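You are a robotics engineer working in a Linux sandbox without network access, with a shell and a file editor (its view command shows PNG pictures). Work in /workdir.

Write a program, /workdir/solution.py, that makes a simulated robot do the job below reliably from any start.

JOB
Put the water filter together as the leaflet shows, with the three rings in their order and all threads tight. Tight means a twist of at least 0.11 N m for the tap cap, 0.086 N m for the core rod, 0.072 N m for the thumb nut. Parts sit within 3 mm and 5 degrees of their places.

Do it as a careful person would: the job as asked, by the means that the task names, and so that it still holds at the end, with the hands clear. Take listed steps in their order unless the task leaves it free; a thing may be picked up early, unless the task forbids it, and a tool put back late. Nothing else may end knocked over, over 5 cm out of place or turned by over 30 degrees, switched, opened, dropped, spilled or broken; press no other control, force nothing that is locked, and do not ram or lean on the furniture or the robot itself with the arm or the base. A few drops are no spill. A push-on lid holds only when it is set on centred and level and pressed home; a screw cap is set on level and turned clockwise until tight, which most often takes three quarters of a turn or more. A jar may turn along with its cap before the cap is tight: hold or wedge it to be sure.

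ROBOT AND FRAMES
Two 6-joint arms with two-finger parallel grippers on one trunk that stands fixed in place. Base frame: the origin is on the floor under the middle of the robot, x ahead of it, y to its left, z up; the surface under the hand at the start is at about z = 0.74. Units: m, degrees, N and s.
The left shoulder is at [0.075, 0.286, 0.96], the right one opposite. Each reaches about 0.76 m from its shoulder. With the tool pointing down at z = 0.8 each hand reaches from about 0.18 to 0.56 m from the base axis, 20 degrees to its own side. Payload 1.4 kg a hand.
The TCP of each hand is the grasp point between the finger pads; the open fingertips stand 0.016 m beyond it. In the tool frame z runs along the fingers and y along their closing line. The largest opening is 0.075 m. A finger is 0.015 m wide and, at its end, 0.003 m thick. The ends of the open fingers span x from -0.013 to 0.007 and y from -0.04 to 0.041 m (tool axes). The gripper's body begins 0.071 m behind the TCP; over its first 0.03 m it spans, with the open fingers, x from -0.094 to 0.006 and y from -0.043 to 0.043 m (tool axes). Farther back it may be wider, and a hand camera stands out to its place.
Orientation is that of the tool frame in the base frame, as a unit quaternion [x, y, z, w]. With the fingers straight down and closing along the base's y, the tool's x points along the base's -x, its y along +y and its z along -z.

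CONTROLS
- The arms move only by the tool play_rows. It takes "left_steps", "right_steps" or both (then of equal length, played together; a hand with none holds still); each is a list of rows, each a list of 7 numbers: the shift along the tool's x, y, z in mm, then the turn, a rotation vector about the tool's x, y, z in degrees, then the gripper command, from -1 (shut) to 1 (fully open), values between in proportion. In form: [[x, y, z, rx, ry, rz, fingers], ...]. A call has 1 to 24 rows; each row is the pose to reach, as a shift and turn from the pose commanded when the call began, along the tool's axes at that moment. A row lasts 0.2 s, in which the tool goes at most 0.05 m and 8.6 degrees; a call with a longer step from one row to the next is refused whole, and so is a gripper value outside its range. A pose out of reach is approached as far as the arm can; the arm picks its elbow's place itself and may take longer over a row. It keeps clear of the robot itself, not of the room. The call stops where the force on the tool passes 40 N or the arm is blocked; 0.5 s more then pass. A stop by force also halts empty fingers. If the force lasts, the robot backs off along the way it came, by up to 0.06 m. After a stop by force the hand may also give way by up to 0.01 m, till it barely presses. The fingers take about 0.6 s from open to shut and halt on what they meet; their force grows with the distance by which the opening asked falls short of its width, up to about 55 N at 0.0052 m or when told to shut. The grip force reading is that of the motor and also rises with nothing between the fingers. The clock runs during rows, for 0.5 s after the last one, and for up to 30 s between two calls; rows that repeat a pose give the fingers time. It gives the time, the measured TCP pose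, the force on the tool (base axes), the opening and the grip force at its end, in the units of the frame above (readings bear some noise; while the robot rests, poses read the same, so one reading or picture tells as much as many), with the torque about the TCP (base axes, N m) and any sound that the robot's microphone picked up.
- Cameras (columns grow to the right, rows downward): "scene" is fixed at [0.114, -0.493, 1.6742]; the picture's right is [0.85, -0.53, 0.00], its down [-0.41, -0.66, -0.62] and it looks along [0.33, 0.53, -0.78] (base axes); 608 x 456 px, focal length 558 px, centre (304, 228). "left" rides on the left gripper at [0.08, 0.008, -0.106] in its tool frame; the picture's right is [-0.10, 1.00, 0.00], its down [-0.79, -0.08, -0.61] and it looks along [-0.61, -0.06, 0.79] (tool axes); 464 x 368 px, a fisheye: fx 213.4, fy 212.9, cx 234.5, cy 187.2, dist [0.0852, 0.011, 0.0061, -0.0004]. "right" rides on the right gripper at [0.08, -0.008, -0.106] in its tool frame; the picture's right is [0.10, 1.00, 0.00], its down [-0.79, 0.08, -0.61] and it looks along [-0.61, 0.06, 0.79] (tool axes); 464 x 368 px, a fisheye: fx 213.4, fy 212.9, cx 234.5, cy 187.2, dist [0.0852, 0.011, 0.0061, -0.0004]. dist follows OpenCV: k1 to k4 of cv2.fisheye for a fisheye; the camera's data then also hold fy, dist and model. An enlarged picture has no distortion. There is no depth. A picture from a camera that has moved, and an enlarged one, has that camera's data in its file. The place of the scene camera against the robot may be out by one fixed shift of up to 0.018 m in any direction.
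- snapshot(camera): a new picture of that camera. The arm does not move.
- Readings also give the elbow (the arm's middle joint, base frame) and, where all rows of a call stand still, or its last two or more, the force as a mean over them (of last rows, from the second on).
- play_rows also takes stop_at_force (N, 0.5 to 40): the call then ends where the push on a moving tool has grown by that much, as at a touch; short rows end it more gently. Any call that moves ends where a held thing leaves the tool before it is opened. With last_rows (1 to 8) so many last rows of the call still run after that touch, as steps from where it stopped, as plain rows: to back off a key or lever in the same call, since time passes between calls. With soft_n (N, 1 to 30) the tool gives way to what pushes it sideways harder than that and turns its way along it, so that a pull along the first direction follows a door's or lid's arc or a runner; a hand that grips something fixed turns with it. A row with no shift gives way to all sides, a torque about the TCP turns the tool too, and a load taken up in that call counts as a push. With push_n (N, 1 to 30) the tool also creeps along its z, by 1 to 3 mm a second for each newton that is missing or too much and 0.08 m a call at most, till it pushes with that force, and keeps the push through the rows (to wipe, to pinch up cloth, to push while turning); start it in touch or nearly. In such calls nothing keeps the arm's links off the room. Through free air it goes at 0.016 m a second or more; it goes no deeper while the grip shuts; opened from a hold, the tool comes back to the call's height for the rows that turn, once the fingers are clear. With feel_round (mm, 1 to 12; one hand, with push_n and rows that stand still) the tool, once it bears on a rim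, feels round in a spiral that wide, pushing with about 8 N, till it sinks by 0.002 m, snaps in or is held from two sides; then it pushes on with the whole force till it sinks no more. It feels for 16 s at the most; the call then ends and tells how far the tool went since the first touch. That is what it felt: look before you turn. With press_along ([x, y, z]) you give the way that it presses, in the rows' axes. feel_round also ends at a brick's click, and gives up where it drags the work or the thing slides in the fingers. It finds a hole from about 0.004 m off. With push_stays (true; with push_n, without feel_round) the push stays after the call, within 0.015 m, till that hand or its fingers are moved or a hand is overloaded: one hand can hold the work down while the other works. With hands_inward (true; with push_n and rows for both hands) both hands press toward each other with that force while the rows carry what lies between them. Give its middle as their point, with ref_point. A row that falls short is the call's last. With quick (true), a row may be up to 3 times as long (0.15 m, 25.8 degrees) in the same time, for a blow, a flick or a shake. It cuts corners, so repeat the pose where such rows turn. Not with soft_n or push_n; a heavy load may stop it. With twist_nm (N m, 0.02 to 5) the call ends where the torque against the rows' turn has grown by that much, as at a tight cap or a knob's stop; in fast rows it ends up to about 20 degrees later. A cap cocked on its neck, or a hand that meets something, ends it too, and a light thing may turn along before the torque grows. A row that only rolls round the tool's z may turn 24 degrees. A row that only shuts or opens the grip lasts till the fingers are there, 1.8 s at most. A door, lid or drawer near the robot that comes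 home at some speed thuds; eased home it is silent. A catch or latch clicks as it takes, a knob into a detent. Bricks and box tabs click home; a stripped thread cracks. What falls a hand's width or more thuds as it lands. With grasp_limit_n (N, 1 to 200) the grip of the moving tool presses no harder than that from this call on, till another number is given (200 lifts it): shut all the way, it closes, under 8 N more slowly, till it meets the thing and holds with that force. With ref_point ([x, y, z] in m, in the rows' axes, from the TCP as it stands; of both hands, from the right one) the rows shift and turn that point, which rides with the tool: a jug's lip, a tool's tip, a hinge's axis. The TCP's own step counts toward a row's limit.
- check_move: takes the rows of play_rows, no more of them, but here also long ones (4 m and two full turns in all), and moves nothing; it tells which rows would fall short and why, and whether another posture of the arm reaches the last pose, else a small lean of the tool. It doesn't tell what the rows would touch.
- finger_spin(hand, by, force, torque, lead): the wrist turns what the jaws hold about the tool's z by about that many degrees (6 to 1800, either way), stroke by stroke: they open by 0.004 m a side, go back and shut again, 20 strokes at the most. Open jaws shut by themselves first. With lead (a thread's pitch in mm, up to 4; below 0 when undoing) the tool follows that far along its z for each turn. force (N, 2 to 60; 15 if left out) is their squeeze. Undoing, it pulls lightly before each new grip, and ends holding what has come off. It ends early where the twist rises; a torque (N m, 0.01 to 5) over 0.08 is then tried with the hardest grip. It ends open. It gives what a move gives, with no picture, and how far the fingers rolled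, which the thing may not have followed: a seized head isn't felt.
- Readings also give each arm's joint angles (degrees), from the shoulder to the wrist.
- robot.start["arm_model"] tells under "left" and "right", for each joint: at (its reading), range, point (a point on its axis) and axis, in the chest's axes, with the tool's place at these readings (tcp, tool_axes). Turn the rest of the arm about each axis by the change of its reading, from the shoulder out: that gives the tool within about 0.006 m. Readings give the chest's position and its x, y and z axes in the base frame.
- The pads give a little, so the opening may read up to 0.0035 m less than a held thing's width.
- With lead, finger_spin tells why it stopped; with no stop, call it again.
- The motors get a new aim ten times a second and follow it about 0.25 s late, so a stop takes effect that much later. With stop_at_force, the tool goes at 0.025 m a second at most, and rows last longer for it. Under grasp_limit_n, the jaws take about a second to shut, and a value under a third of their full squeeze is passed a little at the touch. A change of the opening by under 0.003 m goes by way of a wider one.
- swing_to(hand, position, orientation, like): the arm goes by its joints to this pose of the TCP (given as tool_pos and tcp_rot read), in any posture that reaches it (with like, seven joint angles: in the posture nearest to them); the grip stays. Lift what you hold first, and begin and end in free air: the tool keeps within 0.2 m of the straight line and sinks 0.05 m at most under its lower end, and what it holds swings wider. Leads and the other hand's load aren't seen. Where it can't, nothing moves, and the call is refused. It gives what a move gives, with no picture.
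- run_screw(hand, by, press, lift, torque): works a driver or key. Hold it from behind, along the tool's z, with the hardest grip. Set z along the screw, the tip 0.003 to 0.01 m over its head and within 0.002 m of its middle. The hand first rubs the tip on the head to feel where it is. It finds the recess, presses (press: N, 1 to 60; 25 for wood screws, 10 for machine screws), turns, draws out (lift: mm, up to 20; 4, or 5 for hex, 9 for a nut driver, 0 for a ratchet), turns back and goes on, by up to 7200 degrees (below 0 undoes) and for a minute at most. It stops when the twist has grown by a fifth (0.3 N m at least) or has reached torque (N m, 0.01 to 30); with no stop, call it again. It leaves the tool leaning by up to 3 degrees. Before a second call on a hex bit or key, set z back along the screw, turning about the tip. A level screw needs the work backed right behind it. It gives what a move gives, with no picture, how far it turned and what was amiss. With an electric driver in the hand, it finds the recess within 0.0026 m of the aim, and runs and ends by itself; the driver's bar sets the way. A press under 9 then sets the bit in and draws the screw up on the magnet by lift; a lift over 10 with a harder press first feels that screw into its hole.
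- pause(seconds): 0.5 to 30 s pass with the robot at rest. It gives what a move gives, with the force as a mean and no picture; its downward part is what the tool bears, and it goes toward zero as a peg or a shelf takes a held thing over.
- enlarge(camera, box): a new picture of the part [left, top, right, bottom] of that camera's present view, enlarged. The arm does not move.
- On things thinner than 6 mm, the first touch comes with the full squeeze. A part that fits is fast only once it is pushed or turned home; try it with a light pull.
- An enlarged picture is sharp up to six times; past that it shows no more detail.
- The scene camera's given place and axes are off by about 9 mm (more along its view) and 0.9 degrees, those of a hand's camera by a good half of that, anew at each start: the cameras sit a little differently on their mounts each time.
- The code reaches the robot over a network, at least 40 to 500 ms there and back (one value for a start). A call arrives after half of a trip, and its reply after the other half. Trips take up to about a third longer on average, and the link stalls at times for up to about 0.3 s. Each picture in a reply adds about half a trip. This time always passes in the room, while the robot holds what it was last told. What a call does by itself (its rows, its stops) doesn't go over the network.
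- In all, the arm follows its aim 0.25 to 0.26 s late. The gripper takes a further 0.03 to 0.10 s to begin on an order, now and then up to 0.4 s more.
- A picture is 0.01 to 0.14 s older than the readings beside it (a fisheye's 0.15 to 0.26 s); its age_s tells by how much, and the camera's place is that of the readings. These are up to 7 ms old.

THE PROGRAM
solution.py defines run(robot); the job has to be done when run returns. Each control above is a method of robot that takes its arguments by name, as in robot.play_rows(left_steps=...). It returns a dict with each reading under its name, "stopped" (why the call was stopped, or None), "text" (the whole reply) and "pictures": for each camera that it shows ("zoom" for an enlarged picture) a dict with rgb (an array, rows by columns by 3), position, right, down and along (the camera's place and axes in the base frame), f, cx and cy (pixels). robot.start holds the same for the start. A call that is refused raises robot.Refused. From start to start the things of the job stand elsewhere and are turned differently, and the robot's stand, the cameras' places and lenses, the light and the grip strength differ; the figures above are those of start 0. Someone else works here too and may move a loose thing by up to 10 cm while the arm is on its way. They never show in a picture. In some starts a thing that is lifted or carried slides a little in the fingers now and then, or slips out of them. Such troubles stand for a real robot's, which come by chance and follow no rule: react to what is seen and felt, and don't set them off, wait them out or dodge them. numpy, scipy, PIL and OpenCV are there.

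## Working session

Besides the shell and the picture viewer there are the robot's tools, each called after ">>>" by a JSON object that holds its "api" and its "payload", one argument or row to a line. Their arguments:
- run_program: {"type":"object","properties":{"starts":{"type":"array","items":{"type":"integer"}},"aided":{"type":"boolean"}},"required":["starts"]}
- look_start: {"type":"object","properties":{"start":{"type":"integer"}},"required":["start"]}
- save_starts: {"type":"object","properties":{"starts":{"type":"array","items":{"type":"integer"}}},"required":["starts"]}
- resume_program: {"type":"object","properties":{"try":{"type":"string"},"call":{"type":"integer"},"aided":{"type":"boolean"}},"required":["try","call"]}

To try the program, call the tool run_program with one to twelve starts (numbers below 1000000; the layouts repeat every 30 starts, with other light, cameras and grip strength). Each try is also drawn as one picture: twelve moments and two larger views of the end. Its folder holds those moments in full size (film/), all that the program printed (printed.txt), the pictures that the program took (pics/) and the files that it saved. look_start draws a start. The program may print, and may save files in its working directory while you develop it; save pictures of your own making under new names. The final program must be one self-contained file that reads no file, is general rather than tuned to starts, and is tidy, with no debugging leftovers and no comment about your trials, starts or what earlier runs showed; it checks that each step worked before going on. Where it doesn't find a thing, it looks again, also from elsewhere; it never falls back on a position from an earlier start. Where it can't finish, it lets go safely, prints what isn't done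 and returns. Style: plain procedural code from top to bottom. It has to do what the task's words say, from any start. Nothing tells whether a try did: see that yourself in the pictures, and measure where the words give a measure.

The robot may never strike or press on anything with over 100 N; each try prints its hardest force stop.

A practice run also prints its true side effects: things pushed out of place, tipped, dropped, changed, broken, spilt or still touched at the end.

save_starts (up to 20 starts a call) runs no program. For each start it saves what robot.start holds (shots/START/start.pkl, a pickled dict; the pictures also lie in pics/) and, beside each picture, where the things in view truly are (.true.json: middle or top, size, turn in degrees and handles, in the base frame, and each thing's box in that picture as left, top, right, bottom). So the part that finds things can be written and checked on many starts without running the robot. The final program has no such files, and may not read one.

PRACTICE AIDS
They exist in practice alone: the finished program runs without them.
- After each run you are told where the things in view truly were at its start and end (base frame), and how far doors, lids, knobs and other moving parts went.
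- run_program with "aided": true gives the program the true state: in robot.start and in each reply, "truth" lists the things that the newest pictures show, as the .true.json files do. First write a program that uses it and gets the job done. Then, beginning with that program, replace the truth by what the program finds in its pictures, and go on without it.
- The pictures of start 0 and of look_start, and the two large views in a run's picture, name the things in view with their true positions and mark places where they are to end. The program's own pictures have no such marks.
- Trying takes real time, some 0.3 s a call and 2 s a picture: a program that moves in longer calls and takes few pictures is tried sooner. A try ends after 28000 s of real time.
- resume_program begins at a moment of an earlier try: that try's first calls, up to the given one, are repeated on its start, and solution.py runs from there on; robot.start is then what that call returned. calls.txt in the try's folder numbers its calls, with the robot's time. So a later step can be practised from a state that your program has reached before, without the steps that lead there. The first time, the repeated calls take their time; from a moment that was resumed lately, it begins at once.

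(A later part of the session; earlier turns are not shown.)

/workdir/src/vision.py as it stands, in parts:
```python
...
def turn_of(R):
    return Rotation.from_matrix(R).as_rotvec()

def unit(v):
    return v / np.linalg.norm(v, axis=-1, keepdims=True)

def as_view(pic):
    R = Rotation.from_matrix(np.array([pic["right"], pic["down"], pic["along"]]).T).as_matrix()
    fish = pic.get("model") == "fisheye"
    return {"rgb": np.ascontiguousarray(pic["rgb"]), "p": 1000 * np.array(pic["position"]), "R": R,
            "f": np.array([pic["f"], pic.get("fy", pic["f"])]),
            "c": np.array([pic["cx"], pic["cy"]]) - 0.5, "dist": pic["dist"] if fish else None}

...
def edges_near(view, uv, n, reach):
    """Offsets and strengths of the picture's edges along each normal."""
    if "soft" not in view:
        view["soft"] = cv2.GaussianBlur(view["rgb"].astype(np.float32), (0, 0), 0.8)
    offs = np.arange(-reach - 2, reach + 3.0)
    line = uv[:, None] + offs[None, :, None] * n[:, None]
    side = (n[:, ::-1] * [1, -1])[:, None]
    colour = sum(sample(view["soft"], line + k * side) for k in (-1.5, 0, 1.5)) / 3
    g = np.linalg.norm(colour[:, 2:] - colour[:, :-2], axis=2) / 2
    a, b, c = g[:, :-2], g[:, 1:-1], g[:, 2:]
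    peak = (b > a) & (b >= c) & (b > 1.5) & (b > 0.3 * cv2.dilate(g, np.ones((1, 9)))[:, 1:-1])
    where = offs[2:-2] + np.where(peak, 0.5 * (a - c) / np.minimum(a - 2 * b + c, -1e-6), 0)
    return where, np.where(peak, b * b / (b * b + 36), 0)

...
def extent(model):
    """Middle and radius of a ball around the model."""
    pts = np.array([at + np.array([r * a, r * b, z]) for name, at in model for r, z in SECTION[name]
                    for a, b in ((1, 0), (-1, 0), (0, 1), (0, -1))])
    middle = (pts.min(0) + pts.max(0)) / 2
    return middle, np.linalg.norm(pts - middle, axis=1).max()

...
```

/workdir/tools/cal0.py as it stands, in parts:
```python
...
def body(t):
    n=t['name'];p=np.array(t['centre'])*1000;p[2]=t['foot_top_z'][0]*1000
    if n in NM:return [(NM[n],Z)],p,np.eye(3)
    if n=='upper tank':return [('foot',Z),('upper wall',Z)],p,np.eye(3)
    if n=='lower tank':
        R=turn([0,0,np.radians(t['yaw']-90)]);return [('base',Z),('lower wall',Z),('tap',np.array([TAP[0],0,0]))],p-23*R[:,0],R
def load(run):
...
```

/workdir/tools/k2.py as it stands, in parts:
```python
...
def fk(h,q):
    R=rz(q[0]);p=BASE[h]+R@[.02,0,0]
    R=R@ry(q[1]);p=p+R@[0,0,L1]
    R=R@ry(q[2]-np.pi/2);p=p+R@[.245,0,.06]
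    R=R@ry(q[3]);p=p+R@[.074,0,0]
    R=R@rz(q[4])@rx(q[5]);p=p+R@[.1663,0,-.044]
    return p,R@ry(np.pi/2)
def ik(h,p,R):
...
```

```bash
cd /workdir && cut -c1-300 runs/007_start0/out.txt | sed 's/  */ /g'; grep -E "^db" runs/007_start7/out.txt
```

```text
1 left cmd [ 270. 420. 1000.] err [ 1.3 -0.8 0.1] dq [-0.58 0.48 -0.45 0.3 0.6 -0.81] F [3.1, 1.1, 3.2] T [-0.02, 0.07, 0.06] gap 0.075 0.1 2.8
2 right cmd [360. -0. 990.] err [-0.6 -4.2 2.8] dq [-0.36 -0.45 -0.07 0.81 0.11 -0.23] F [1.1, 0.0, 0.1] T [-0.07, 0.04, 0.06] gap 0.075 0.0 6.8
ramp 1.5 6 [0.21 0.76 0.45 0.32 0.58 0.12] [1.1, -1.4, 0.2]
ramp -1.5 10 [-0.26 -0.97 0.01 -0.81 -0.38 -0.39] [2.8, 2.0, 1.3]
ramp 1.5 10 [0.48 0.48 0.59 0.18 0.24 0.45] [-0.6, -0.5, 0.0]
ramp -1.5 4 [-0.38 -0.34 -0.58 -0.34 -0.38 -0.46] [-1.0, 1.3, -0.9]
ramp 1.5 4 [0.31 0.55 0.65 0.29 0.63 0.39] [0.7, 0.2, 2.5]
ramp -1.5 20 [-0.16 -0.43 -0.68 -0.02 -0.47 -0.11] [4.4, 3.0, 2.1]
db [0.37 0.73 0.29 0.49 0.31 0.42] bias [ 0.11 -0.24 0.3 -0.31 -0.07 0.03]
step 0 [ 0.14 -0.03 0.01 -0.04 -0.21 0.1 ]
step 1 [ 0.2 -0.06 0.04 0.04 -0.06 0.08]
step 2 [ 0.26 -0.01 0.05 0.3 0.06 0.06]
step 3 [0.37 0.02 0.04 0.37 0.03 0.27]
step 4 [ 0.37 -0.04 0.18 0.43 0.29 0.48]
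step 5 [0.65 0.17 0.25 0.97 0.39 0.62]
step 6 [0.94 0.43 0.46 1.08 0.35 1.06]
step 7 [1.19 0.64 0.6 1.28 0.53 1.02]
step 8 [1.37 0.72 0.94 1.4 0.61 1.53]
step 9 [1.62 0.88 0.94 1.62 0.86 1.46]
step 10 [1.78 1.11 1.47 1.73 1.09 2.01]
step 11 [1.93 1.19 1.66 1.85 1.36 2. ]
step 12 [2.07 1.35 1.71 2.11 1.61 2.33]
step 13 [2.27 1.39 2.42 2.07 1.97 2.53]
ff 1 [ 0.19 -0.2 0.96] err [ 1.01 -1.5 -1.76] [-0.19 0.07 0.27 -0.15 -0.12 -0.1 ]
ff 2 [ 0.32 -1.64 1.1 ] err [-1.12 -0.36 0.1 ] [ 0.06 -0.14 0.16 0.09 0.04 -0.04]
ff 2 [ 1.48 1.08 -0.8 ] err [-0.58 -1.38 -0.4 ] [-0.08 -0.34 0.57 -0.22 0. 0.07]
ff 4 [-3.59 -1.77 0.12] err [0.29 0.97 1.18] [ 0.1 -0.26 0.16 -0.38 -0.1 0.04]
ff 8 [-7.03 -0.66 -3.77] err [0.23 1.56 1.57] [ 0.14 0.07 -0.41 0.09 0.01 -0.12]
ff 20 [-15.17 -11.27 -6.55] err [0.17 1.97 1.45] [ 0.19 -0.15 -0.04 -0.34 -0.01 -0.01]
ff 20 [ 7.3 18.48 -2.28] err [-2.6 -0.58 -3.42] [ 0.12 -0.25 1.08 -0.56 0.22 0.05]
dith 1.2 8 err [-1.03 0.58 -0.78] [ 0.17 -0.3 0.62 -0.57 -0.04 0.06]
dith 1.2 8 err [-0.31 0.76 -0.2 ] [ 0.15 -0.39 0.67 -0.77 -0.13 0.04]
dith 1.6 8 err [ 0.43 0.9 -1.83] [ 0.09 0.27 0.04 -0.26 -0.13 0.06]
dith 1.6 8 err [ 0.6 0.7 -0.24] [ 0.06 -0.08 0.21 -0.44 -0.22 0.28]
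dith 2.2 8 err [-1.58 -0.94 -1.66] [ 0.13 -0.35 0.84 -0.44 -0.15 0.1 ]
dith 2.2 8 err [ 0.31 0.78 -0.49] [ 0.13 -0.22 0.48 -0.69 -0.24 0.04]
dith 1.6 14 err [-0.31 0.13 -1.34] [ 0.14 -0.16 0.54 -0.53 -0.23 -0.01]
dith 1.6 14 err [-0.56 -0.78 -1.3 ] [ 0.03 -0.17 0.51 -0.3 -0.11 0.01]
dith 2.2 14 err [-0.22 -0.38 -2.09] [ 0.01 -0.19 0.74 -0.66 -0.05 -0. ]
dith 2.2 14 err [-1.29 -0.75 -2.27] [ 0.09 -0.17 0.72 -0.4 -0.09 0.08]
dith 3 14 err [-0.16 0.61 -0.93] [ 0.07 -0.16 0.48 -0.57 -0.05 0.17]
dith 3 14 err [ 0.13 1.06 -0.01] [ 0.14 -0.23 0.41 -0.64 -0.13 -0.04]
42 right cmd [ 600. -350. 880.] err [-6.2 3.1 1.8] dq [ 0.42 -1.39 1.89 -0.09 -0.58 0.31] F [-7.7, 0.0, -0.7] T [0.04, 0.01, -0.07] gap 0.075 0.1 82.2
ramp 1.5 6 [ 0.27 1.15 -0.27 0.79 0.42 0.46] [-0.2, -0.7, 0.3]
ramp -1.5 10 [-0.32 -0.81 -0.94 -0.31 -0.1 -0.47] [1.2, -0.3, 0.1]
ramp 1.5 10 [0.36 0.8 0.41 0.46 0.4 0.43] [0.2, -1.2, 0.9]
ramp -1.5 4 [-0.36 -1.18 -0.21 -0.67 -0.15 -0.65] [-2.2, 1.0, -2.7]
ramp 1.5 4 [ 0.2 1.06 -0.07 0.91 0.74 0.12] [3.4, -1.4, 1.0]
ramp -1.5 20 [-0.19 -1.01 -0.28 -0.41 -0.47 -0.21] [4.2, 0.0, -1.1]
db [0.34 0.8 0.67 0.38 0.25 0.45] bias [ 0.02 -0.01 -0.26 0.08 0.15 -0.02]
ff 1 [ 0.46 -0.78 -0.43] err [-0.46 0.38 -0.17] [ 0.04 -0.13 0.27 -0.14 -0.02 0.03]
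ff 2 [-0.41 -1.09 1.62] err [ 0.91 -1.41 2.78] [-0.15 0.11 -0.79 0.56 0.09 -0.13]
ff 2 [-1.53 1.01 -0.8 ] err [-0.27 2.39 -0.6 ] [ 0.23 0.1 -0.13 0.26 -0.03 0.23]
ff 4 [2.94 2.45 1.17] err [-0.04 0.75 0.53] [ 0.07 -0.56 1.04 -0.95 0.02 -0.04]
ff 8 [-7.64 0.18 2.37] err [-0.76 -2.28 -0.77] [-0.31 0.03 0.06 0.05 0.31 -0.35]
ff 20 [ 9.25 -5.69 16.79] err [ 0.45 -0.71 0.81] [-0.04 -0.16 0.19 -0.3 -0. -0.28]
ff 20 [-15.11 -7.57 10.7 ] err [-0.49 -1.33 -0.9 ] [-0.2 -0.06 0.3 -0.23 0.19 -0.03]
dith 1.2 8 err [-0.17 0.11 -1.08] [-0.03 0.12 -0.01 0.05 0.15 -0.11]
dith 1.2 8 err [ 0.54 -0.04 -0.01] [ 0.01 0.27 -0.49 0.33 0.02 -0.11]
dith 1.6 8 err [ 0.89 0.67 -2.03] [ 0.09 0.35 -0.17 -0.07 0. -0.14]
dith 1.6 8 err [-0.22 0.7 1.16] [ 0.04 -0.09 -0.12 0.21 0.12 -0.05]
dith 2.2 8 err [-0.48 -0.25 -0.12] [-0.07 0.04 -0.1 0.21 0.14 -0.04]
dith 2.2 8 err [ 0.81 -0.68 -1.4 ] [-0.1 0.39 -0.39 0.12 0.15 -0.06]
dith 1.6 14 err [0.47 0.59 2.13] [ 0.07 -0.19 -0.08 0.01 -0.02 0.07]
dith 1.6 14 err [ 0.15 -0.14 -2.36] [-0.06 0.08 0.4 -0.47 0.17 -0.12]
dith 2.2 14 err [-0.45 -0.09 -0.28] [-0.06 -0.07 0.17 -0.05 0.17 -0.13]
dith 2.2 14 err [ 0.61 -0.16 -1.77] [-0.05 0.2 0.06 -0.25 0.17 -0.12]
dith 3 14 err [ 1.07 -0.79 0.94] [-0.12 0.17 -0.45 0.15 0.19 -0.06]
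dith 3 14 err [-0.96 -0.16 -0.11] [-0.08 -0.24 0.41 -0.16 0.15 -0.03]
68 right cmd [ 290. -350. 870.] err [ 3. 2.1 -1.5] dq [ 0.57 0.8 -0.39 -0.32 0.09 0.07] F [1.6, -0.2, 0.7] T [0.05, 0.05, 0.04] gap 0.075 0.1 146.2
ramp 1.5 6 [0.19 0.13 0.38 0.46 0.5 0.09] [-0.2, -2.1, 1.0]
ramp -1.5 10 [-0.07 -0.45 -0.5 -0.43 -0.44 -0.17] [1.9, -0.2, -1.0]
ramp 1.5 10 [0.35 0.43 0.26 0.51 0.35 0.24] [0.0, -0.7, 1.2]
ramp -1.5 4 [-0.1 -0.53 -0.61 -0.47 -0.38 -0.43] [0.9, 1.0, -0.9]
ramp 1.5 4 [0.37 0.39 0.55 0.26 0.45 0.38] [-0.9, -0.1, -0.4]
ramp -1.5 20 [-0.44 -0.6 -0.56 -0.12 -0.39 -0.4 ] [1.3, 0.2, -1.4]
db [0.21 0.44 0.38 0.47 0.39 0.2 ] bias [ 0.14 -0.01 -0.12 0.04 -0.05 0.03]
ff 1 [ 0.4 -0.43 0.81] err [-1. 1.43 -0.91] [0.21 0.02 0.19 0.03 0.04 0.21]
ff 2 [0.9 1.05 1.45] err [-1.9 0.05 -0.75] [-0.05 -0.03 0.2 0.17 -0.02 -0.16]
ff 2 [1.36 1.46 0.13] err [-1.46 0.54 -1.33] [ 0.16 0.1 0.22 0.01 -0.17 0.02]
ff 4 [-3.51 -0.33 -1.89] err [1.91 0.43 0.99] [ 0.17 0.07 -0.31 -0. -0.01 0.18]
ff 8 [-7.33 1.33 -2.93] err [ 1.63 -0.83 0.73] [-0.12 0.33 -0.48 0.15 0.01 -0. ]
ff 20 [-13.82 -14. 3.6 ] err [1.02 0.3 0.5 ] [ 0.21 0.14 -0.24 0.08 -0.17 0.31]
ff 20 [ 5.23 19.3 -0.2 ] err [-0.63 0.1 0.1 ] [ 0.18 -0.07 0.04 0.13 -0.26 0.03]
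dith 1.2 8 err [-1.59 0.79 -1.15] [ 0.13 0.06 0.22 0.08 -0.05 0.12]
dith 1.2 8 err [ 1.94 -0.37 1.02] [ 0.05 0.01 -0.25 -0.12 -0.11 0.16]
dith 1.6 8 err [-1.37 0.96 -1.19] [ 0.08 -0.12 0.38 -0.14 0.08 0.21]
dith 1.6 8 err [ 0.71 -0.65 0.61] [-0.06 0.12 -0.25 0.13 -0.11 0.05]
dith 2.2 8 err [-1.36 0.89 -1.6 ] [ 0.18 0.14 0.26 -0.06 -0.05 0.07]
dith 2.2 8 err [1.66 0.22 1.33] [ 0.12 -0.1 -0.23 -0.01 0.01 0. ]
dith 1.6 14 err [ 1.98 -0.38 1.04] [ 0.08 0.13 -0.36 -0.01 -0.1 -0.05]
dith 1.6 14 err [ 0.77 -0.14 0.8 ] [ 0.09 -0.02 -0.17 0.07 -0.11 -0.04]
dith 2.2 14 err [1.41 0.38 1.06] [ 0.21 -0.03 -0.23 0.03 -0.16 0.3 ]
dith 2.2 14 err [-0.27 0.67 -0.56] [ 0.19 0.19 -0.03 0.07 -0.03 -0.04]
dith 3 14 err [0.7 0.23 0.49] [ 0.05 -0.01 -0.12 0.02 -0.03 0.28]
dith 3 14 err [-0.48 0.53 -0.28] [-0.01 -0.31 0.34 -0.25 0.1 0.23]
94 right cmd [ 330. -200. 900.] err [-0.5 -4.1 -0.4] dq [-0.43 -0.53 0.71 -0.37 -0.54 -0.08] F [-4.6, -2.5, -1.0] T [-0.01, -0.03, 0.06] gap 0.075 0.1 208.9
0.28 0.78 0 50 ['stopped', 'text', 'every row is in reach', 'truth', 'pictures'] every row is in reach
0.26 0.78 0 45 ['stopped', 'text', 'every row is in reach', 'truth', 'pictures'] every row is in reach
0.24 0.78 0 41 ['stopped', 'text', 'every row is in reach', 'truth', 'pictures'] every row is in reach
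0.22 0.78 0 37 ['stopped', 'text', 'every row is in reach', 'truth', 'pictures'] every row is in reach
0.2 0.78 0 33 ['stopped', 'text', 'every row is in reach', 'truth', 'pictures'] every row is in reach
0.24 0.76 90 39 ['stopped', 'text', 'every row is in reach', 'truth', 'pictures'] every row is in reach
0.22 0.76 90 35 ['stopped', 'text', 'right hand would fall short', 'truth', 'pictures'] right hand would fall short: row 1 (row 1: the arm would meet the robot's body; short by 0.012 m and 6.0 degrees; no clear posture reaches the last pose from here; it does with the tool turned by [-11.0, 11.0, 0.
0.2 0.76 90 32 ['stopped', 'text', 'right hand would fall short', 'truth', 'pictures'] right hand would fall short: row 1 (row 1: the arm would meet the robot's body; short by 0.039 m and 17.0 degrees; no clear posture reaches the last pose from here; it does with the tool turned by [0.0, 30.0, 0.0]
0.18 0.76 90 30 ['stopped', 'text', 'right hand would fall short', 'truth', 'pictures'] right hand would fall short: row 1 (row 1: the arm would meet the robot's body; short by 0.061 m and 26.0 degrees; no clear posture reaches the last pose from here)
0.22 0.82 0 40 ['stopped', 'text', 'every row is in reach', 'truth', 'pictures'] every row is in reach
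0.22 0.85 0 44 ['stopped', 'text', 'every row is in reach', 'truth', 'pictures'] every row is in reach
469.20228815078735 1797988170.2298295
db [0.34 0.83 0.54 0.53 0.15 0.45] bias [-0.06 -0.08 -0.07  0.03  0.08  0.1 ]
db [0.22 0.8  0.58 0.3  0.51 0.11] bias [ 0.09  0.11 -0.52  0.39 -0.03  0.06]
db [0.28 0.64 0.44 0.38 0.3  0.14] bias [-0.17 -0.31  0.15 -0.09  0.2  -0.25]
```

```bash
cd /workdir && cat > tools/stiff.py <<'EOF'
from cal0 import *
import k2
for run in('007_start0','007_start7','006_start2'):
    L=pickle.load(open(f'runs/{run}/log.pkl','rb'));h='right';X=[];Y=[];QQ=[]
    for l in L:
        r=l[2]
        if l[0]!='play_rows' or h+'_steps' not in l[1]:continue
        q=k2.ik(h,np.array(r[h+'_tool_pos']),Rotation.from_quat(r[h+'_tcp_rot']).as_matrix());a=k2.ik(h,*l[6][h])
        p,R=k2.fk(h,q);J=np.array([np.r_[k2.fk(h,q+1e-5*e)[0]-p,turn_of(k2.fk(h,q+1e-5*e)[1]@R.T)]/1e-5 for e in np.eye(6)]).T
        X.append(q-a);Y.append(J.T@np.r_[r[h+'_wrist_force'],r[h+'_ft_torque']])
    X=np.array(X);Y=np.array(Y);k=(X*Y).sum(0)/(X*X).sum(0);print(run,k,'res',(Y-k*X).std(0),'all',Y.std(0))
def ray(s,u):
    v=as_view(pickle.load(open(f'shots/{s}/start.pkl','rb'))['pictures']['scene']);return v['p'],unit(v['R']@np.r_[(np.array(u)-v['c'])/v['f'],1])
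def tri(*rs):
    A=sum(np.eye(3)-np.outer(d,d) for p,d in rs);return np.linalg.solve(A,sum((np.eye(3)-np.outer(d,d))@p for p,d in rs))
print(tri(ray(15,(857-608,1265-928)),ray(19,(1557-1216,1309-928))),tri(ray(15,(859-608,1283-928)),ray(19,(1552-1216,1331-928))))
# leaflet corners in start 4 and 7 on the table plane
for s,us in((4,[(1036-608,733-464),(1117-608,708-464)]),(7,[(1345-1216,780-464),(1507-1216,660-464),(1284-1216,735-464)]),(15,[(1026-608,1198-928),(1081-608,1178-928)]),(19,[(1595-1216,1153-928)]),(1,[(121,683-464),(76,645-464)])):
    for u in us:p,d=ray(s,u);print(s,p+d*(740-p[2])/d[2])
    T={t['name']:t for t in json.load(open(f'shots/{s}/pics/000_scene.true.json'))['things']}
    if 'lower tank' in T:print('  tank',body(T['lower tank'])[1])
EOF
python tools/stiff.py
```

```text
007_start0 [ 30.1   -8.51  55.98 -31.55  11.5    8.25] res [0.25 0.51 0.82 0.68 0.11 0.04] all [0.27 0.52 1.01 0.74 0.12 0.06]
007_start7 [ 20.59  -2.69  66.73 -38.15   7.68   6.34] res [0.24 0.58 0.87 0.76 0.1  0.04] all [0.25 0.58 1.07 0.8  0.11 0.05]
006_start2 [ 36.57  20.24  69.64 -19.24   5.75   2.89] res [0.37 1.12 0.91 1.01 0.11 0.09] all [0.4  1.14 1.46 1.07 0.11 0.1 ]
[ 173.77 -407.86  803.36] [ 165.51 -410.97  729.78]
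4 [ 622.96 -222.91  740.  ]
4 [ 808.79 -197.68  740.  ]
  tank [449.91 -30.   740.  ]
7 [713.75 223.9  740.  ]
7 [ 791.63 -194.86  740.  ]
7 [881.22 268.34 740.  ]
  tank [555.78 -31.2  740.  ]
15 [ 661.27 -233.29  740.  ]
15 [ 849.66 -188.47  740.  ]
  tank [486.99 -78.8  740.  ]
19 [645.95 -34.79 740.  ]
  tank [470.97  81.2  740.  ]
1 [690.79 144.25 740.  ]
1 [880.14 129.97 740.  ]
  tank [466. -14. 740.]
```

```bash
cd /workdir
mkdir -p prog && cat > prog/10_head.py <<'EOF'
"""Put the water filter together.

Lengths are in mm and angles in degrees; a pose is a 4 x 4 matrix. Every part is round, so it is found by laying
the edges of its half section over the hand cameras' pictures. The same sightings calibrate the two arms.
"""
import cv2
import numpy as np
from scipy.spatial.transform import Rotation

X, Y, Z = np.eye(3)
HANDS = ("left", "right")
TABLE = 740.0

# Half sections as (radius, height) above the part's underside.
RING = [(8.7, 0.5), (22, 0.5), (22, 18.5), (21, 20), (9.6, 20), (8.7, 18.5), (8.7, 0.5)]
SECTION = {
    "tank": [(0, 0), (72, 0), (70, 35), (66, 39), (8, 39), (8, 129), (4, 129), (4, 165.4), (3, 167), (0, 167)],
    "tank wall": [(65, 39), (65, 135), (62.5, 135)],
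    "tap": [(0, 22), (4.8, 22), (10.5, 39), (10.5, 70), (7.5, 70), (6.5, 68.5), (6.5, 45), (0, 45)],
    "plunger": [(0, 0), (4.5, 0), (6, 2.5), (6, 34.5), (5.1, 36), (0, 36)],
    "cap": [(0, 0), (16, 0), (16, 24.7), (0, 27)],
    "deck": [(4.5, 0), (60, 0), (61, 6), (69.5, 6), (69.5, 18), (67.1, 18), (66, 10), (14, 10), (14, 20.4),
             (13, 22), (4.5, 22), (4.5, 0)],
    "gasket": [(14.6, 0), (28, 0), (28, 9), (14.6, 9), (14.6, 0)],
    "rod": [(0, 0), (8, 0), (8, 62), (4, 63), (4, 84.4), (3, 86), (0, 86)],
    "red ring": RING, "yellow ring": RING, "black ring": RING,
    "sleeve": [(22.8, 1.5), (28, 0), (28, 65), (23.7, 65), (22.8, 63.5), (22.8, 1.5)],
    "plate": [(5.4, 0), (28, 0), (28, 9), (5.4, 9), (5.4, 0)],
    "nut": [(0, 0), (15, 0), (15, 17.8), (0, 20)],
    "upper tank": [(62, 0), (64.5, 0), (65, 12), (62, 12), (62, 0)],
    "upper wall": [(65, 12), (65, 118), (62.6, 118)],
    "lid": [(0, 0), (60, 0), (61, 6), (67, 6), (67, 10), (11, 15), (13, 35), (11, 37), (0, 37)],
}
CLEAR = ("tank wall", "upper wall")
TAP = np.array([107.7, 0, 0])
PIECES = {"tank": [("tank wall", 0 * X), ("tap", TAP)], "upper tank": [("upper wall", 0 * X)]}

# In the leaflet's order. rims: circles (radius, height) by which the part is spotted; tips: height of the
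# fingertips on it; width: what they close on; seat: height of its underside in the finished filter; meets: the
# heights of its underside at which it has to find its way over or into something.
PART = {
    "tank": dict(colour="blue", rims=[(70, 35), (65, 135)], tips=110, width=16, seat=0, meets=[]),
    "plunger": dict(colour="black", rims=[(6, 5), (6, 35)], tips=24, width=12, seat=45, meets=[70]),
    "cap": dict(colour="blue", rims=[(16, 1), (16, 25)], tips=9, width=32, seat=60, meets=[81]),
    "deck": dict(colour="blue", rims=[(69.5, 18)], tips=13.5, width=28, seat=129, meets=[167]),
    "gasket": dict(colour="orange", rims=[(28, 9), (14.6, 9)], tips=3, width=56, seat=139, meets=[167, 151]),
    "rod": dict(colour="white", rims=[(8, 5), (8, 32), (8, 60)], tips=44, width=16, seat=151, meets=[167]),
    "red ring": dict(colour="red", rims=[(22, 19), (9, 20)], tips=6, width=44, seat=148, meets=[237, 214]),
    "yellow ring": dict(colour="yellow", rims=[(22, 19), (9, 20)], tips=6, width=44, seat=168, meets=[237, 214]),
    "black ring": dict(colour="black", rims=[(22, 19), (22, 1)], tips=6, width=44, seat=188, meets=[237, 214]),
    "sleeve": dict(colour="white", rims=[(28, 65), (23.5, 65)], tips=46, width=56, seat=148, meets=[237, 208]),
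    "plate": dict(colour="blue", rims=[(28, 9), (5.4, 9)], tips=3, width=56, seat=213, meets=[237]),
    "nut": dict(colour="white", rims=[(15, 18)], tips=4.5, width=30, seat=222, meets=[237]),
    "upper tank": dict(colour=None, rims=[(64, 12), (64, 118)], tips=100, width=2.5, seat=139, meets=[245, 147]),
    "lid": dict(colour="blue", rims=[(67, 10)], tips=20, width=25, seat=251, meets=[257]),
}
EOF
cat > prog/20_geometry.py <<'EOF'

# Joint limits, the lag that friction leaves in each joint, and the play between each motor and its link.
LOWEST = np.array([-140, -85, 20, -87, -87, -117])
HIGHEST = np.array([140, 117, 172, 87, 87, 117])
LAG = np.array([0.3, 0.65, 0.45, 0.42, 0.4, 0.33])
PLAY = np.array([0.15, 0.05, 0.04, 0.05, 0.08, 0.07])
TIP = np.array([1.0, 0, 16])
WIDE_OPEN = 75.0

# What is known while the job runs.
job, arms, things = {}, {}, {}


# ---------------------------------------------------------------- geometry

def unit(v):
    return v / (np.linalg.norm(v, axis=-1, keepdims=True) + 1e-12)


def pose(R=np.eye(3), p=0 * X):
    T = np.zeros(np.broadcast_shapes(np.shape(R)[:-2], np.shape(p)[:-1]) + (4, 4))
    T[..., :3, :3], T[..., :3, 3], T[..., 3, 3] = R, p, 1
    return T


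def shift(p):
    return pose(p=p)


def turn(v):
    """The turn by a rotation vector, or by each of many."""
    R = Rotation.from_rotvec(np.radians(np.reshape(v, (-1, 3)))).as_matrix()
    return pose(R.reshape(np.shape(v) + (3,)))


def about(axis, angle):
    return turn(np.multiply.outer(angle, axis))


def turn_of(T):
    v = Rotation.from_matrix(T[..., :3, :3].reshape(-1, 3, 3)).as_rotvec()
    return np.degrees(v).reshape(T.shape[:-2] + (3,))


def place(T):
    return T[..., :3, 3].copy()


def inverse(T):
    return np.linalg.inv(T)


def apply(T, points):
    return points @ T[:3, :3].T + T[:3, 3]


def heading(v):
    return np.degrees(np.arctan2(v[..., 1], v[..., 0]))


def lean(T):
    return np.degrees(np.arccos(np.clip(T[2, 2], -1, 1)))


def links(q):
    """Poses of the elbow, the wrist and the tool in the arm's own frame."""
    q = np.moveaxis(q, -1, 0)
    elbow = about(Z, q[0]) @ shift(20 * X) @ about(Y, q[1]) @ shift(264 * Z)
    wrist = elbow @ about(Y, q[2] - 90) @ shift([245, 0, 60])
    hand = wrist @ about(Y, q[3]) @ shift(74 * X) @ about(Z, q[4]) @ about(X, q[5])
    return elbow, wrist, hand @ shift([166.3, 0, -44]) @ about(Y, 90)


def solve_arm(T):
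    """Joint angles for a tool pose in the arm's own frame; out of reach they lie beyond the limits."""
    w = place(T @ shift([-44, 0, -166.3]))
    swing = heading(w)
    T = about(Z, -swing) @ T @ about(Y, -90)
    pitch = np.arctan2(-T[..., 2, 0], T[..., 0, 0])
    side = np.degrees(np.arcsin(np.clip(T[..., 1, 0], -1, 1)))
    rest = about(Z, -side) @ about(Y, -np.degrees(pitch)) @ T
    out, up = np.hypot(w[..., 0], w[..., 1]) - 20 - 74 * np.cos(pitch), w[..., 2] + 74 * np.sin(pitch)
    upper, fore = 264, np.hypot(245, 60)
    bend = np.arccos(np.clip((out ** 2 + up ** 2 - upper ** 2 - fore ** 2) / (2 * upper * fore), -1, 1))
    shoulder = np.degrees(np.arctan2(out, up) - np.arctan2(fore * np.sin(bend), upper + fore * np.cos(bend)))
    elbow = np.degrees(bend + np.arctan2(60, 245))
    roll = np.degrees(np.arctan2(rest[..., 2, 1], rest[..., 1, 1]))
    return np.stack([swing, shoulder, elbow, np.degrees(pitch) - shoulder - elbow + 90, side, roll], -1)


def joint_room(q):
    return np.minimum(q - LOWEST, HIGHEST - q).min(-1)


def arm_base(hand, error):
    """An arm's error is the shift and turn of its base, six joint offsets and the turn of its camera."""
    return arms[hand]["base"] @ shift(error[..., :3]) @ turn(error[..., 3:6])


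def tool_at(hand, q=None, error=None):
    """Where the tool truly is at these joint angles (by default the present ones)."""
    q = arms[hand]["links"] if q is None else q
    error = arms[hand]["error"] if error is None else error
    return arm_base(hand, error) @ links(q + error[..., 6:12])[2]


def camera_at(hand, q=None, error=None):
    error = arms[hand]["error"] if error is None else error
    return tool_at(hand, q, error) @ shift(TIP) @ turn(error[..., 12:]) @ shift(-TIP) @ arms[hand]["mount"]


def joints_for(hand, T):
    error = arms[hand]["error"]
    return solve_arm(inverse(arm_base(hand, error)) @ T) - error[6:12]
EOF
cat > prog/30_vision.py <<'EOF'


# ---------------------------------------------------------------- pictures and models

def as_view(picture):
    axes = Rotation.from_matrix(np.array([picture["right"], picture["down"], picture["along"]]).T).as_matrix()
    return {"rgb": np.ascontiguousarray(picture["rgb"]), "pose": pose(axes, 1000 * np.array(picture["position"])),
            "f": np.array([picture["f"], picture.get("fy", picture["f"])]),
            "c": np.array([picture["cx"], picture["cy"]]) - 0.5,
            "dist": picture["dist"] if picture.get("model") == "fisheye" else None,
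            "mask": np.zeros(picture["rgb"].shape[:2], np.uint8)}


def project(view, points):
    v = (points - view["pose"][:3, 3]) @ view["pose"][:3, :3]
    if view["dist"] is None:
        return v[..., :2] / np.maximum(v[..., 2:], 1) * view["f"] + view["c"]
    side = np.hypot(v[..., 0], v[..., 1]) + 1e-9
    angle = np.arctan2(side, v[..., 2])
    bent = np.where(angle < 1.5, angle * np.polyval([*view["dist"][::-1], 1], angle ** 2), 3)
    return v[..., :2] * (bent / side)[..., None] * view["f"] + view["c"]


def sample(image, uv):
    flat = np.asarray(uv, np.float32).reshape(len(uv), -1, 2)
    out = cv2.remap(image, flat, None, cv2.INTER_LINEAR, borderMode=cv2.BORDER_REPLICATE)
    return out.reshape(uv.shape[:-1] + image.shape[2:])


def shown(view, uv):
    """Which pixels lie in the picture and are not behind the hand."""
    inside = np.all((uv > 3) & (uv < np.array(view["mask"].shape[::-1]) - 4), axis=-1)
    return inside & (sample(view["mask"], uv) == 0)


def model_of(name):
    """A model is a list of round pieces, each with its offset."""
    return [(name, 0 * X)] + PIECES.get(name, [])


def corners(model, count=8):
    around = about(Z, np.arange(count) * 360 / count)[:, :3, 0]
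    return np.vstack([at + r * around + z * Z for name, at in model for r, z in SECTION[name]])


def extent(model):
    """Middle and radius of a ball around the model."""
    points = corners(model)
    middle = (points.min(0) + points.max(0)) / 2
    return middle, np.linalg.norm(points - middle, axis=1).max()


def hidden(model, points, eye):
    """Which points the model's opaque pieces hide from the eye, all in the model's frame."""
    out = np.zeros(len(points), bool)
    rays = unit(eye - points)
    for name, at in model:
        s = np.array(SECTION[name], float)
        off = np.cross(points - at - s[:, 1].max() / 2 * Z, rays)
        near = ~out & (np.linalg.norm(off, axis=1) < np.hypot(s[:, 0].max(), s[:, 1].max() / 2))
        if name in CLEAR or not near.any():
            continue
        r0, z0, dr, dz = s[:-1, 0], s[:-1, 1], np.diff(s[:, 0]), np.diff(s[:, 1])
        x, d, flat = points[near] - at, rays[near], dz == 0
        xx, xd, dd = ((a[:, :2] * b[:, :2]).sum(1)[:, None] for a, b in ((x, x), (x, d), (d, d)))
        with np.errstate(all="ignore"):
            t = (z0[flat] - x[:, 2:]) / d[:, 2:]
            along = (np.sqrt(xx + 2 * t * xd + t * t * dd) - r0[flat]) / dr[flat]
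            hit = ((t > 0.15) & (along > 0) & (along < 1)).any(1)
            k = dr[~flat] / dz[~flat]
            r = r0[~flat] + k * (x[:, 2:] - z0[~flat])
            a, b, c = dd - (k * d[:, 2:]) ** 2, xd - r * k * d[:, 2:], xx - r * r
            root = np.sqrt(b * b - a * c)
            for t in ((-b - root) / a, (-b + root) / a):
                along = (x[:, 2:] + t * d[:, 2:] - z0[~flat]) / dz[~flat]
                hit |= ((t > 0.15) & (along >= 0) & (along <= 1)).any(1)
        out[near] = hit
    return out


def covered(view, points, covers):
    """Which points lie behind other things, given as (model, pose)."""
    out = np.zeros(len(points), bool)
    for model, T in covers:
        out |= hidden(model, apply(inverse(T), points), apply(inverse(T), place(view["pose"])))
    return out


def outline(model, eye, angle):
    """Points and tangents of the edges that the eye sees, that many radians apart."""
    if isinstance(model, np.ndarray):
        return model
    points, tangents = [], []
    for name, at in model:
        s, e = SECTION[name], eye - at
        step = angle * np.linalg.norm(e - s[-2][1] * Z)
        for r, z in dict.fromkeys(s):
            if r > 0:
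                a = np.linspace(0, 2 * np.pi, max(8, int(2 * np.pi * r / step)), endpoint=False)
                points.append(np.c_[r * np.cos(a), r * np.sin(a), 0 * a + z] + at)
                tangents.append(np.c_[-np.sin(a), np.cos(a), 0 * a])
        for (r0, z0), (r1, z1) in zip(s, s[1:]):
            graze = (r0 + (r1 - r0) * (e[2] - z0) / max(z1 - z0, 1e-6)) / (np.hypot(e[0], e[1]) + 1e-9)
            for side in (-1, 1) if z1 - z0 > step and abs(graze) < 1 else ():
                a = np.arctan2(e[1], e[0]) + side * np.arccos(graze)
                low, high = (np.array([r * np.cos(a), r * np.sin(a), z]) for r, z in ((r0, z0), (r1, z1)))
                n = max(1, int(np.linalg.norm(np.cross(high - low, unit(e - low))) / step))
                points.append(np.linspace(low, high, 2 * n + 1)[1::2] + at)
                tangents.append(np.tile(unit(high - low), (n, 1)))
    points, tangents = np.vstack(points), np.vstack(tangents)
    seen = ~hidden(model, points, eye)
    return points[seen], tangents[seen]


def model_edges(view, model, T, covers=(), spacing=5.0):
    """The model's visible edge points, with their pixels and their normals in the picture."""
    points, tangents = outline(model, apply(inverse(T), place(view["pose"])), spacing / view["f"][0])
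    uv = project(view, apply(T, points))
    normals = unit(project(view, apply(T, points + 0.05 * tangents)) - uv)[:, ::-1] * [1, -1]
    keep = shown(view, uv) & ~covered(view, apply(T, points), covers) if len(uv) else []
    return points[keep], uv[keep], normals[keep]


def edges_near(view, uv, normals, reach):
    """Offsets and strengths of the picture's edges along each normal."""
    if "soft" not in view:
        view["soft"] = cv2.GaussianBlur(view["rgb"].astype(np.float32), (0, 0), 0.8)
    offsets = np.arange(-reach - 2, reach + 3.0)
    line = uv[:, None] + offsets[:, None] * normals[:, None]
    side = (normals[:, ::-1] * [1, -1])[:, None]
    colour = sum(sample(view["soft"], line + k * side) for k in (-1.5, 0, 1.5)) / 3
    slope = np.linalg.norm(colour[:, 2:] - colour[:, :-2], axis=2) / 2
    a, b, c = slope[:, :-2], slope[:, 1:-1], slope[:, 2:]
    peak = (b > a) & (b >= c) & (b > 1.5) & (b > 0.3 * cv2.dilate(slope, np.ones((1, 9)))[:, 1:-1])
    where = offsets[2:-2] + np.where(peak, 0.5 * (a - c) / np.minimum(a - 2 * b + c, -1e-6), 0)
    return where, np.where(peak, b * b / (b * b + 36), 0)


def fit(views, model, T, loose, widths=(5, 3, 2, 1.2, 0.8), covers=()):
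    """The pose at which the model's edges lie on those of the pictures, the share that do, and its covariance.

    loose tells how well the pose was known: in mm, in degrees of lean and in degrees about the model's axis."""
    start, axis = T, np.outer(T[:3, 2], T[:3, 2])
    known = np.eye(6) / loose[0] ** 2
    known[3:, 3:] = (np.eye(3) - axis) / loose[1] ** 2 + axis / loose[2] ** 2
    for width in widths:
        found = []
        for view in views:
            points, uv, normals = model_edges(view, model, T, covers, 6 if view["dist"] is None else 2.5)
            if len(points) > 5:
                found.append((view, points, uv, normals, *edges_near(view, uv, normals, int(3 * width + 2))))
        if not found:
            return T, 0.0, inverse(known)
        for _ in range(3):
            H, b, hits = known.copy(), known @ np.r_[place(start) - place(T), turn_of(start @ inverse(T))], []
            for view, points, uv, normals, where, strength in found:
                world = apply(T, points)
                along = (project(view, world + 0.01 * np.eye(4, 3)[:, None]) * normals).sum(2)
                slope = 100 * (along[:3] - along[3]).T
                J = np.c_[slope, np.radians(np.cross(world - place(T), slope))]
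                miss = where - (along[3] - (uv * normals).sum(1))[:, None]
                like = strength * np.exp(-0.5 * (miss / width) ** 2)
                total = like.sum(1)
                weight = total / (total + 0.25) / (width + 0.5) ** 2
                H += J.T @ (J * weight[:, None])
                b += J.T @ (weight * (like * miss).sum(1) / (total + 1e-9))
                hits.append(like.max(1))
            step = np.linalg.solve(H, b)
            T = pose((turn(step[3:]) @ T)[:3, :3], place(T) + step[:3])
    return T, np.concatenate(hits).mean(), inverse(H)


def edge_field(rgb, valid):
    """Edge strength and direction as two images, such that edges along a given line give a positive sum."""
    soft = cv2.GaussianBlur(rgb.astype(np.float32), (0, 0), 0.8)
    gx, gy = (cv2.Sobel(soft, cv2.CV_32F, a, 1 - a) / 8 for a in (1, 0))
    xx, yy, xy = (np.einsum("ijk,ijk->ij", a, b) for a, b in ((gx, gx), (gy, gy), (gx, gy)))
    gain = valid / (xx + yy + 30 + 0.5 * cv2.dilate(xx + yy, np.ones((3, 3))))
    return [cv2.GaussianBlur((g * gain).astype(np.float32), (0, 0), 1.0) for g in (xx - yy, 2 * xy)]


def edge_match(field, uv, normals):
    """For each pixel, how well edges at these offsets from it and with these normals agree with the field."""
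    half, score = int(np.abs(uv).max()) + 1, 0
    for image, share in zip(field, (normals[:, 0] ** 2 - normals[:, 1] ** 2, 2 * normals[:, 0] * normals[:, 1])):
        stamp = np.zeros((2 * half + 1, 2 * half + 1), np.float32)
        np.add.at(stamp, tuple(np.rint(uv + half).astype(int).T[::-1]), share / len(uv))
        score = score + cv2.filter2D(image, -1, stamp, borderType=cv2.BORDER_CONSTANT)
    return score


def search(view, model, T, reach, depths=(0,), covers=()):
    """The pose, within reach across the line of sight, at which the model's outline matches best."""
    middle, radius = extent(model)
    eye, half = place(view["pose"]), 1.15 * radius + reach
    sight = apply(T, middle) - eye
    far, size = np.linalg.norm(sight), int(min(300, 90 * half / radius))
    across = unit(np.cross(view["pose"][:3, 1], sight))
    f, c = size / 2 / half * far, size // 2
    aimed = {"pose": pose(np.c_[across, np.cross(sight / far, across), sight / far], eye), "f": np.array([f, f]),
             "c": c, "dist": None, "mask": np.zeros((size, size), np.uint8)}
    u, v = np.meshgrid((np.arange(size) - c) / f, (np.arange(size) - c) / f)
    uv = project(view, apply(aimed["pose"], far * np.dstack([u, v, np.ones_like(u)])))
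    smooth = cv2.GaussianBlur(view["rgb"], (0, 0), max(0.3, 0.4 * view["f"][0] / f))
    field, best = edge_field(sample(smooth, uv), shown(view, uv)), (0, T)
    for depth in depths:
        moved = shift(depth * sight / far) @ T
        _, uv, normals = model_edges(aimed, model, moved, covers, 1.5)
        if len(uv):
            score = edge_match(field, uv - c, normals) * (np.hypot(u, v) * far <= reach)
            k = score.argmax()
            if score.flat[k] > best[0]:
                best = score.flat[k], shift(aimed["pose"][:3, :2] @ [u.flat[k], v.flat[k]] * (far + depth)) @ moved
    return best[1]
EOF
cat > tools/dev.py <<'EOF'
# offline helpers: loads prog/*.py into one namespace
import os
os.environ['OMP_NUM_THREADS']=os.environ['OPENBLAS_NUM_THREADS']='1'
import glob,pickle,json,sys,time
from PIL import Image
for f in sorted(glob.glob('/workdir/prog/[0-8]*.py')):exec(compile(open(f).read(),f,'exec'))
np.set_printoptions(precision=2,suppress=True,linewidth=200)
def log(*a):print(*a)
def show(*a,**k):pass
NM={'tap plunger':'plunger','tap cap':'cap','thumb nut':'nut','core rod':'rod','mineral ring':'red ring','sand ring':'yellow ring','carbon ring':'black ring','gasket':'gasket','end plate':'plate','ceramic sleeve':'sleeve','filter deck':'deck','filter lid':'lid','upper tank':'upper tank','lower tank':'tank'}
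def true_pose(t):
    p=np.array(t['centre'])*1000;p[2]=t['foot_top_z'][0]*1000
    if t['name']=='lower tank':return shift(p)@about(Z,t['yaw']-90)@shift(-23*X)
    return shift(p)
def mont(ims,cols,fn='/workdir/tmp/m.png'):
    h=max(i.shape[0] for i in ims);w=max(i.shape[1] for i in ims);M=np.zeros((h*((len(ims)+cols-1)//cols),w*cols,3),np.uint8)
    for k,i in enumerate(ims):M[k//cols*h:k//cols*h+i.shape[0],k%cols*w:k%cols*w+i.shape[1]]=i
    Image.fromarray(M).save(fn)
def overlay(view,items,sc=1):
    im=cv2.resize(view['rgb'],None,fx=sc,fy=sc,interpolation=cv2.INTER_CUBIC)
    for m,T in items:
        for u in model_edges(view,m,T,spacing=6/sc)[1]:cv2.circle(im,tuple(np.rint(((u+.5)*sc-.5)*16).astype(int)),12,(0,255,0),-1,cv2.LINE_AA,4)
    return im
def load_old(run):
    L=pickle.load(open(run+'/log.pkl','rb'));fs=[f for f in sorted(glob.glob(run+'/pics/*.png')) if '/000_' not in f]
    T={};out=[];k=0
    for l in L:
        for x in l[2].get('truth',[]):
            if x['name'] in NM:T.setdefault(NM[x['name']],true_pose(x))
        if 'left_tool_pos' in l[2]:last=l[2]
        if l[3]:
            pic=dict(list(l[3].values())[0]);pic['rgb']=np.array(Image.open(fs[k]).convert('RGB'));v=as_view(pic);v.update(tag=l[5],cam=l[1]['camera'],file=fs[k],read=last);out.append(v);k+=1
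    return out,T
EOF
cat > tools/col.py <<'EOF'
from dev import *
C={}
for s in range(20):
    st=pickle.load(open(f'shots/{s}/start.pkl','rb'))
    for h in HANDS:
        v=as_view(st['pictures'][h]);L=[t for t in json.load(open(f'shots/{s}/pics/000_{h}.true.json'))['things'] if t['name'] in NM]
        cv2.fillPoly(v['mask'],[np.array([[190,140],[190,255],[275,255],[275,140],[305,140],[395,260],[330,368],[120,368],[65,255],[155,140]])],1)
        for t in L:
            n=NM[t['name']];T=true_pose(t);m=model_of(n);b=np.array(t['box'],float)
            if not shown(v,np.array([b[:2],b[2:],b[[0,3]],b[[2,1]]])).all():continue
            for it in range(4):
                uv=project(v,apply(T,corners(m,16)));d=(b[:2]+b[2:])/2-.5-(uv.min(0)+uv.max(0))/2
                J=np.array([project(v,place(T)+e)-project(v,place(T)) for e in(X,Y)]).T;T=shift(np.r_[np.linalg.solve(J,d),0])@T
            T,sc,_=fit([v],m,T,(8,4,5),widths=(2,1.2,.8))
            if sc<.4:continue
            r,z={'tank':(45,39),'plunger':(1,28),'cap':(8,26),'deck':(40,10),'gasket':(21,9),'rod':(2,40),'sleeve':(26,65),'plate':(17,9),'nut':(7,19),'upper tank':(63.5,12),'lid':(45,12)}.get(n,(15,20))
            P=about(Z,np.arange(0,360,20))[:,:3,0]*r+z*Z
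            C.setdefault(n,[]).append(np.median(sample(v['rgb'],project(v,apply(T,P))),0))
            if n in('nut','sleeve','cap','red ring','yellow ring','black ring','gasket'):
                k='tray' if t['foot_top_z'][0]>.742 else 'wood';P=about(Z,np.arange(0,360,10))[:,:3,0]*55
                C.setdefault(k,[]).append(np.median(sample(v['rgb'],project(v,apply(T,P))),0))
for n,c in C.items():
    hsv=cv2.cvtColor(np.float32([c])/255,cv2.COLOR_RGB2HSV)[0];hsv[:,0]=(hsv[:,0]+60)%360-60
    print(f'{n:12s}',len(c),*[np.percentile(hsv[:,k],[0,10,50,90,100]) for k in range(3)])
EOF
time python tools/col.py
```

```text
Traceback (most recent call last):
  File "/workdir/tools/col.py", line 9, in <module>
    n=NM[t['name']];T=true_pose(t);m=model_of(n);b=np.array(t['box'],float)
                                                            ~^^^^^^^
KeyError: 'box'

real	0m0.607s
user	0m0.353s
sys	0m0.111s
```

```bash
cd /workdir && python -c "
import json;d=json.load(open('shots/0/pics/000_left.true.json'));print({k:v for k,v in d.items() if k!='things'});print(d['things'][:2])"
```

```text
{'time_s': 0.0}
[{'name': 'lower tank', 'centre': [0.445, 0.021, 0.823], 'size': [0.144, 0.19, 0.167], 'yaw': -97.0, 'tilt': 0, 'foot_top_z': [0.74, 0.907], 'box': [187, 139, 261, 249]}, {'name': 'tap plunger', 'centre': [0.31, -0.071, 0.758], 'size': [0.012, 0.012, 0.036], 'yaw': -123.0, 'tilt': 0, 'foot_top_z': [0.74, 0.776], 'box': [155, 118, 167, 131]}]
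```

```bash
cd /workdir && sed -i "s/if t\['name'\] in NM\]/if t['name'] in NM and 'box' in t]/" tools/col.py && time python tools/col.py
```

```text
plunger      29 [-60.     6.    60.   213.87 222.86] [0.02 0.03 0.08 0.19 0.32] [0.11 0.13 0.25 0.34 0.37]
red ring     28 [ 5.61  6.82  8.46 10.36 11.02] [0.47 0.53 0.57 0.61 0.63] [0.53 0.62 0.69 0.78 0.91]
tray         75 [-60.   -17.33 207.5  223.73 282.  ] [0.01 0.03 0.08 0.24 0.39] [0.5  0.54 0.63 0.72 0.76]
yellow ring  24 [ 41.21  42.21  46.13  49.77 180.  ] [0.11 0.52 0.58 0.62 0.64] [0.58 0.77 0.93 1.   1.  ]
plate        22 [213.4  214.06 214.78 217.91 220.32] [0.44 0.55 0.62 0.65 0.66] [0.67 0.72 0.84 0.94 0.99]
cap          24 [212.41 214.45 216.31 219.6  220.  ] [0.37 0.48 0.58 0.65 0.7 ] [0.58 0.64 0.78 0.91 0.96]
wood         84 [  0.    29.37  33.33  35.97 162.86] [0.02 0.33 0.38 0.44 0.55] [0.46 0.55 0.65 0.76 0.81]
nut          20 [-60.     0.    41.09 214.   233.33] [0.   0.   0.02 0.06 0.17] [0.81 0.86 0.98 1.   1.  ]
gasket       25 [12.56 14.06 15.74 17.25 18.55] [0.6  0.64 0.68 0.72 0.75] [0.74 0.75 0.88 0.98 1.  ]
deck         20 [213.06 213.67 215.34 217.43 217.57] [0.43 0.55 0.61 0.66 0.68] [0.69 0.72 0.83 0.91 1.  ]
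sleeve       12 [ 32.    33.76  39.39 114.   190.91] [0.01 0.01 0.05 0.16 0.18] [0.59 0.64 0.9  1.   1.  ]
lid          8 [212.79 213.64 215.95 217.32 218.89] [0.39 0.45 0.54 0.63 0.65] [0.61 0.62 0.74 0.91 0.98]
rod          6 [ 21.43  27.64 118.   214.63 220.  ] [0.03 0.04 0.08 0.1  0.11] [0.63 0.63 0.75 0.83 0.85]
black ring   26 [-60.    16.32 213.51 224.32 276.  ] [0.03 0.04 0.09 0.17 0.2 ] [0.28 0.28 0.33 0.38 0.42]
tank         1 [218.29 218.29 218.29 218.29 218.29] [0.45 0.45 0.45 0.45 0.45] [0.67 0.67 0.67 0.67 0.67]
real	0m1.855s
user	0m1.775s
sys	0m0.052s
```

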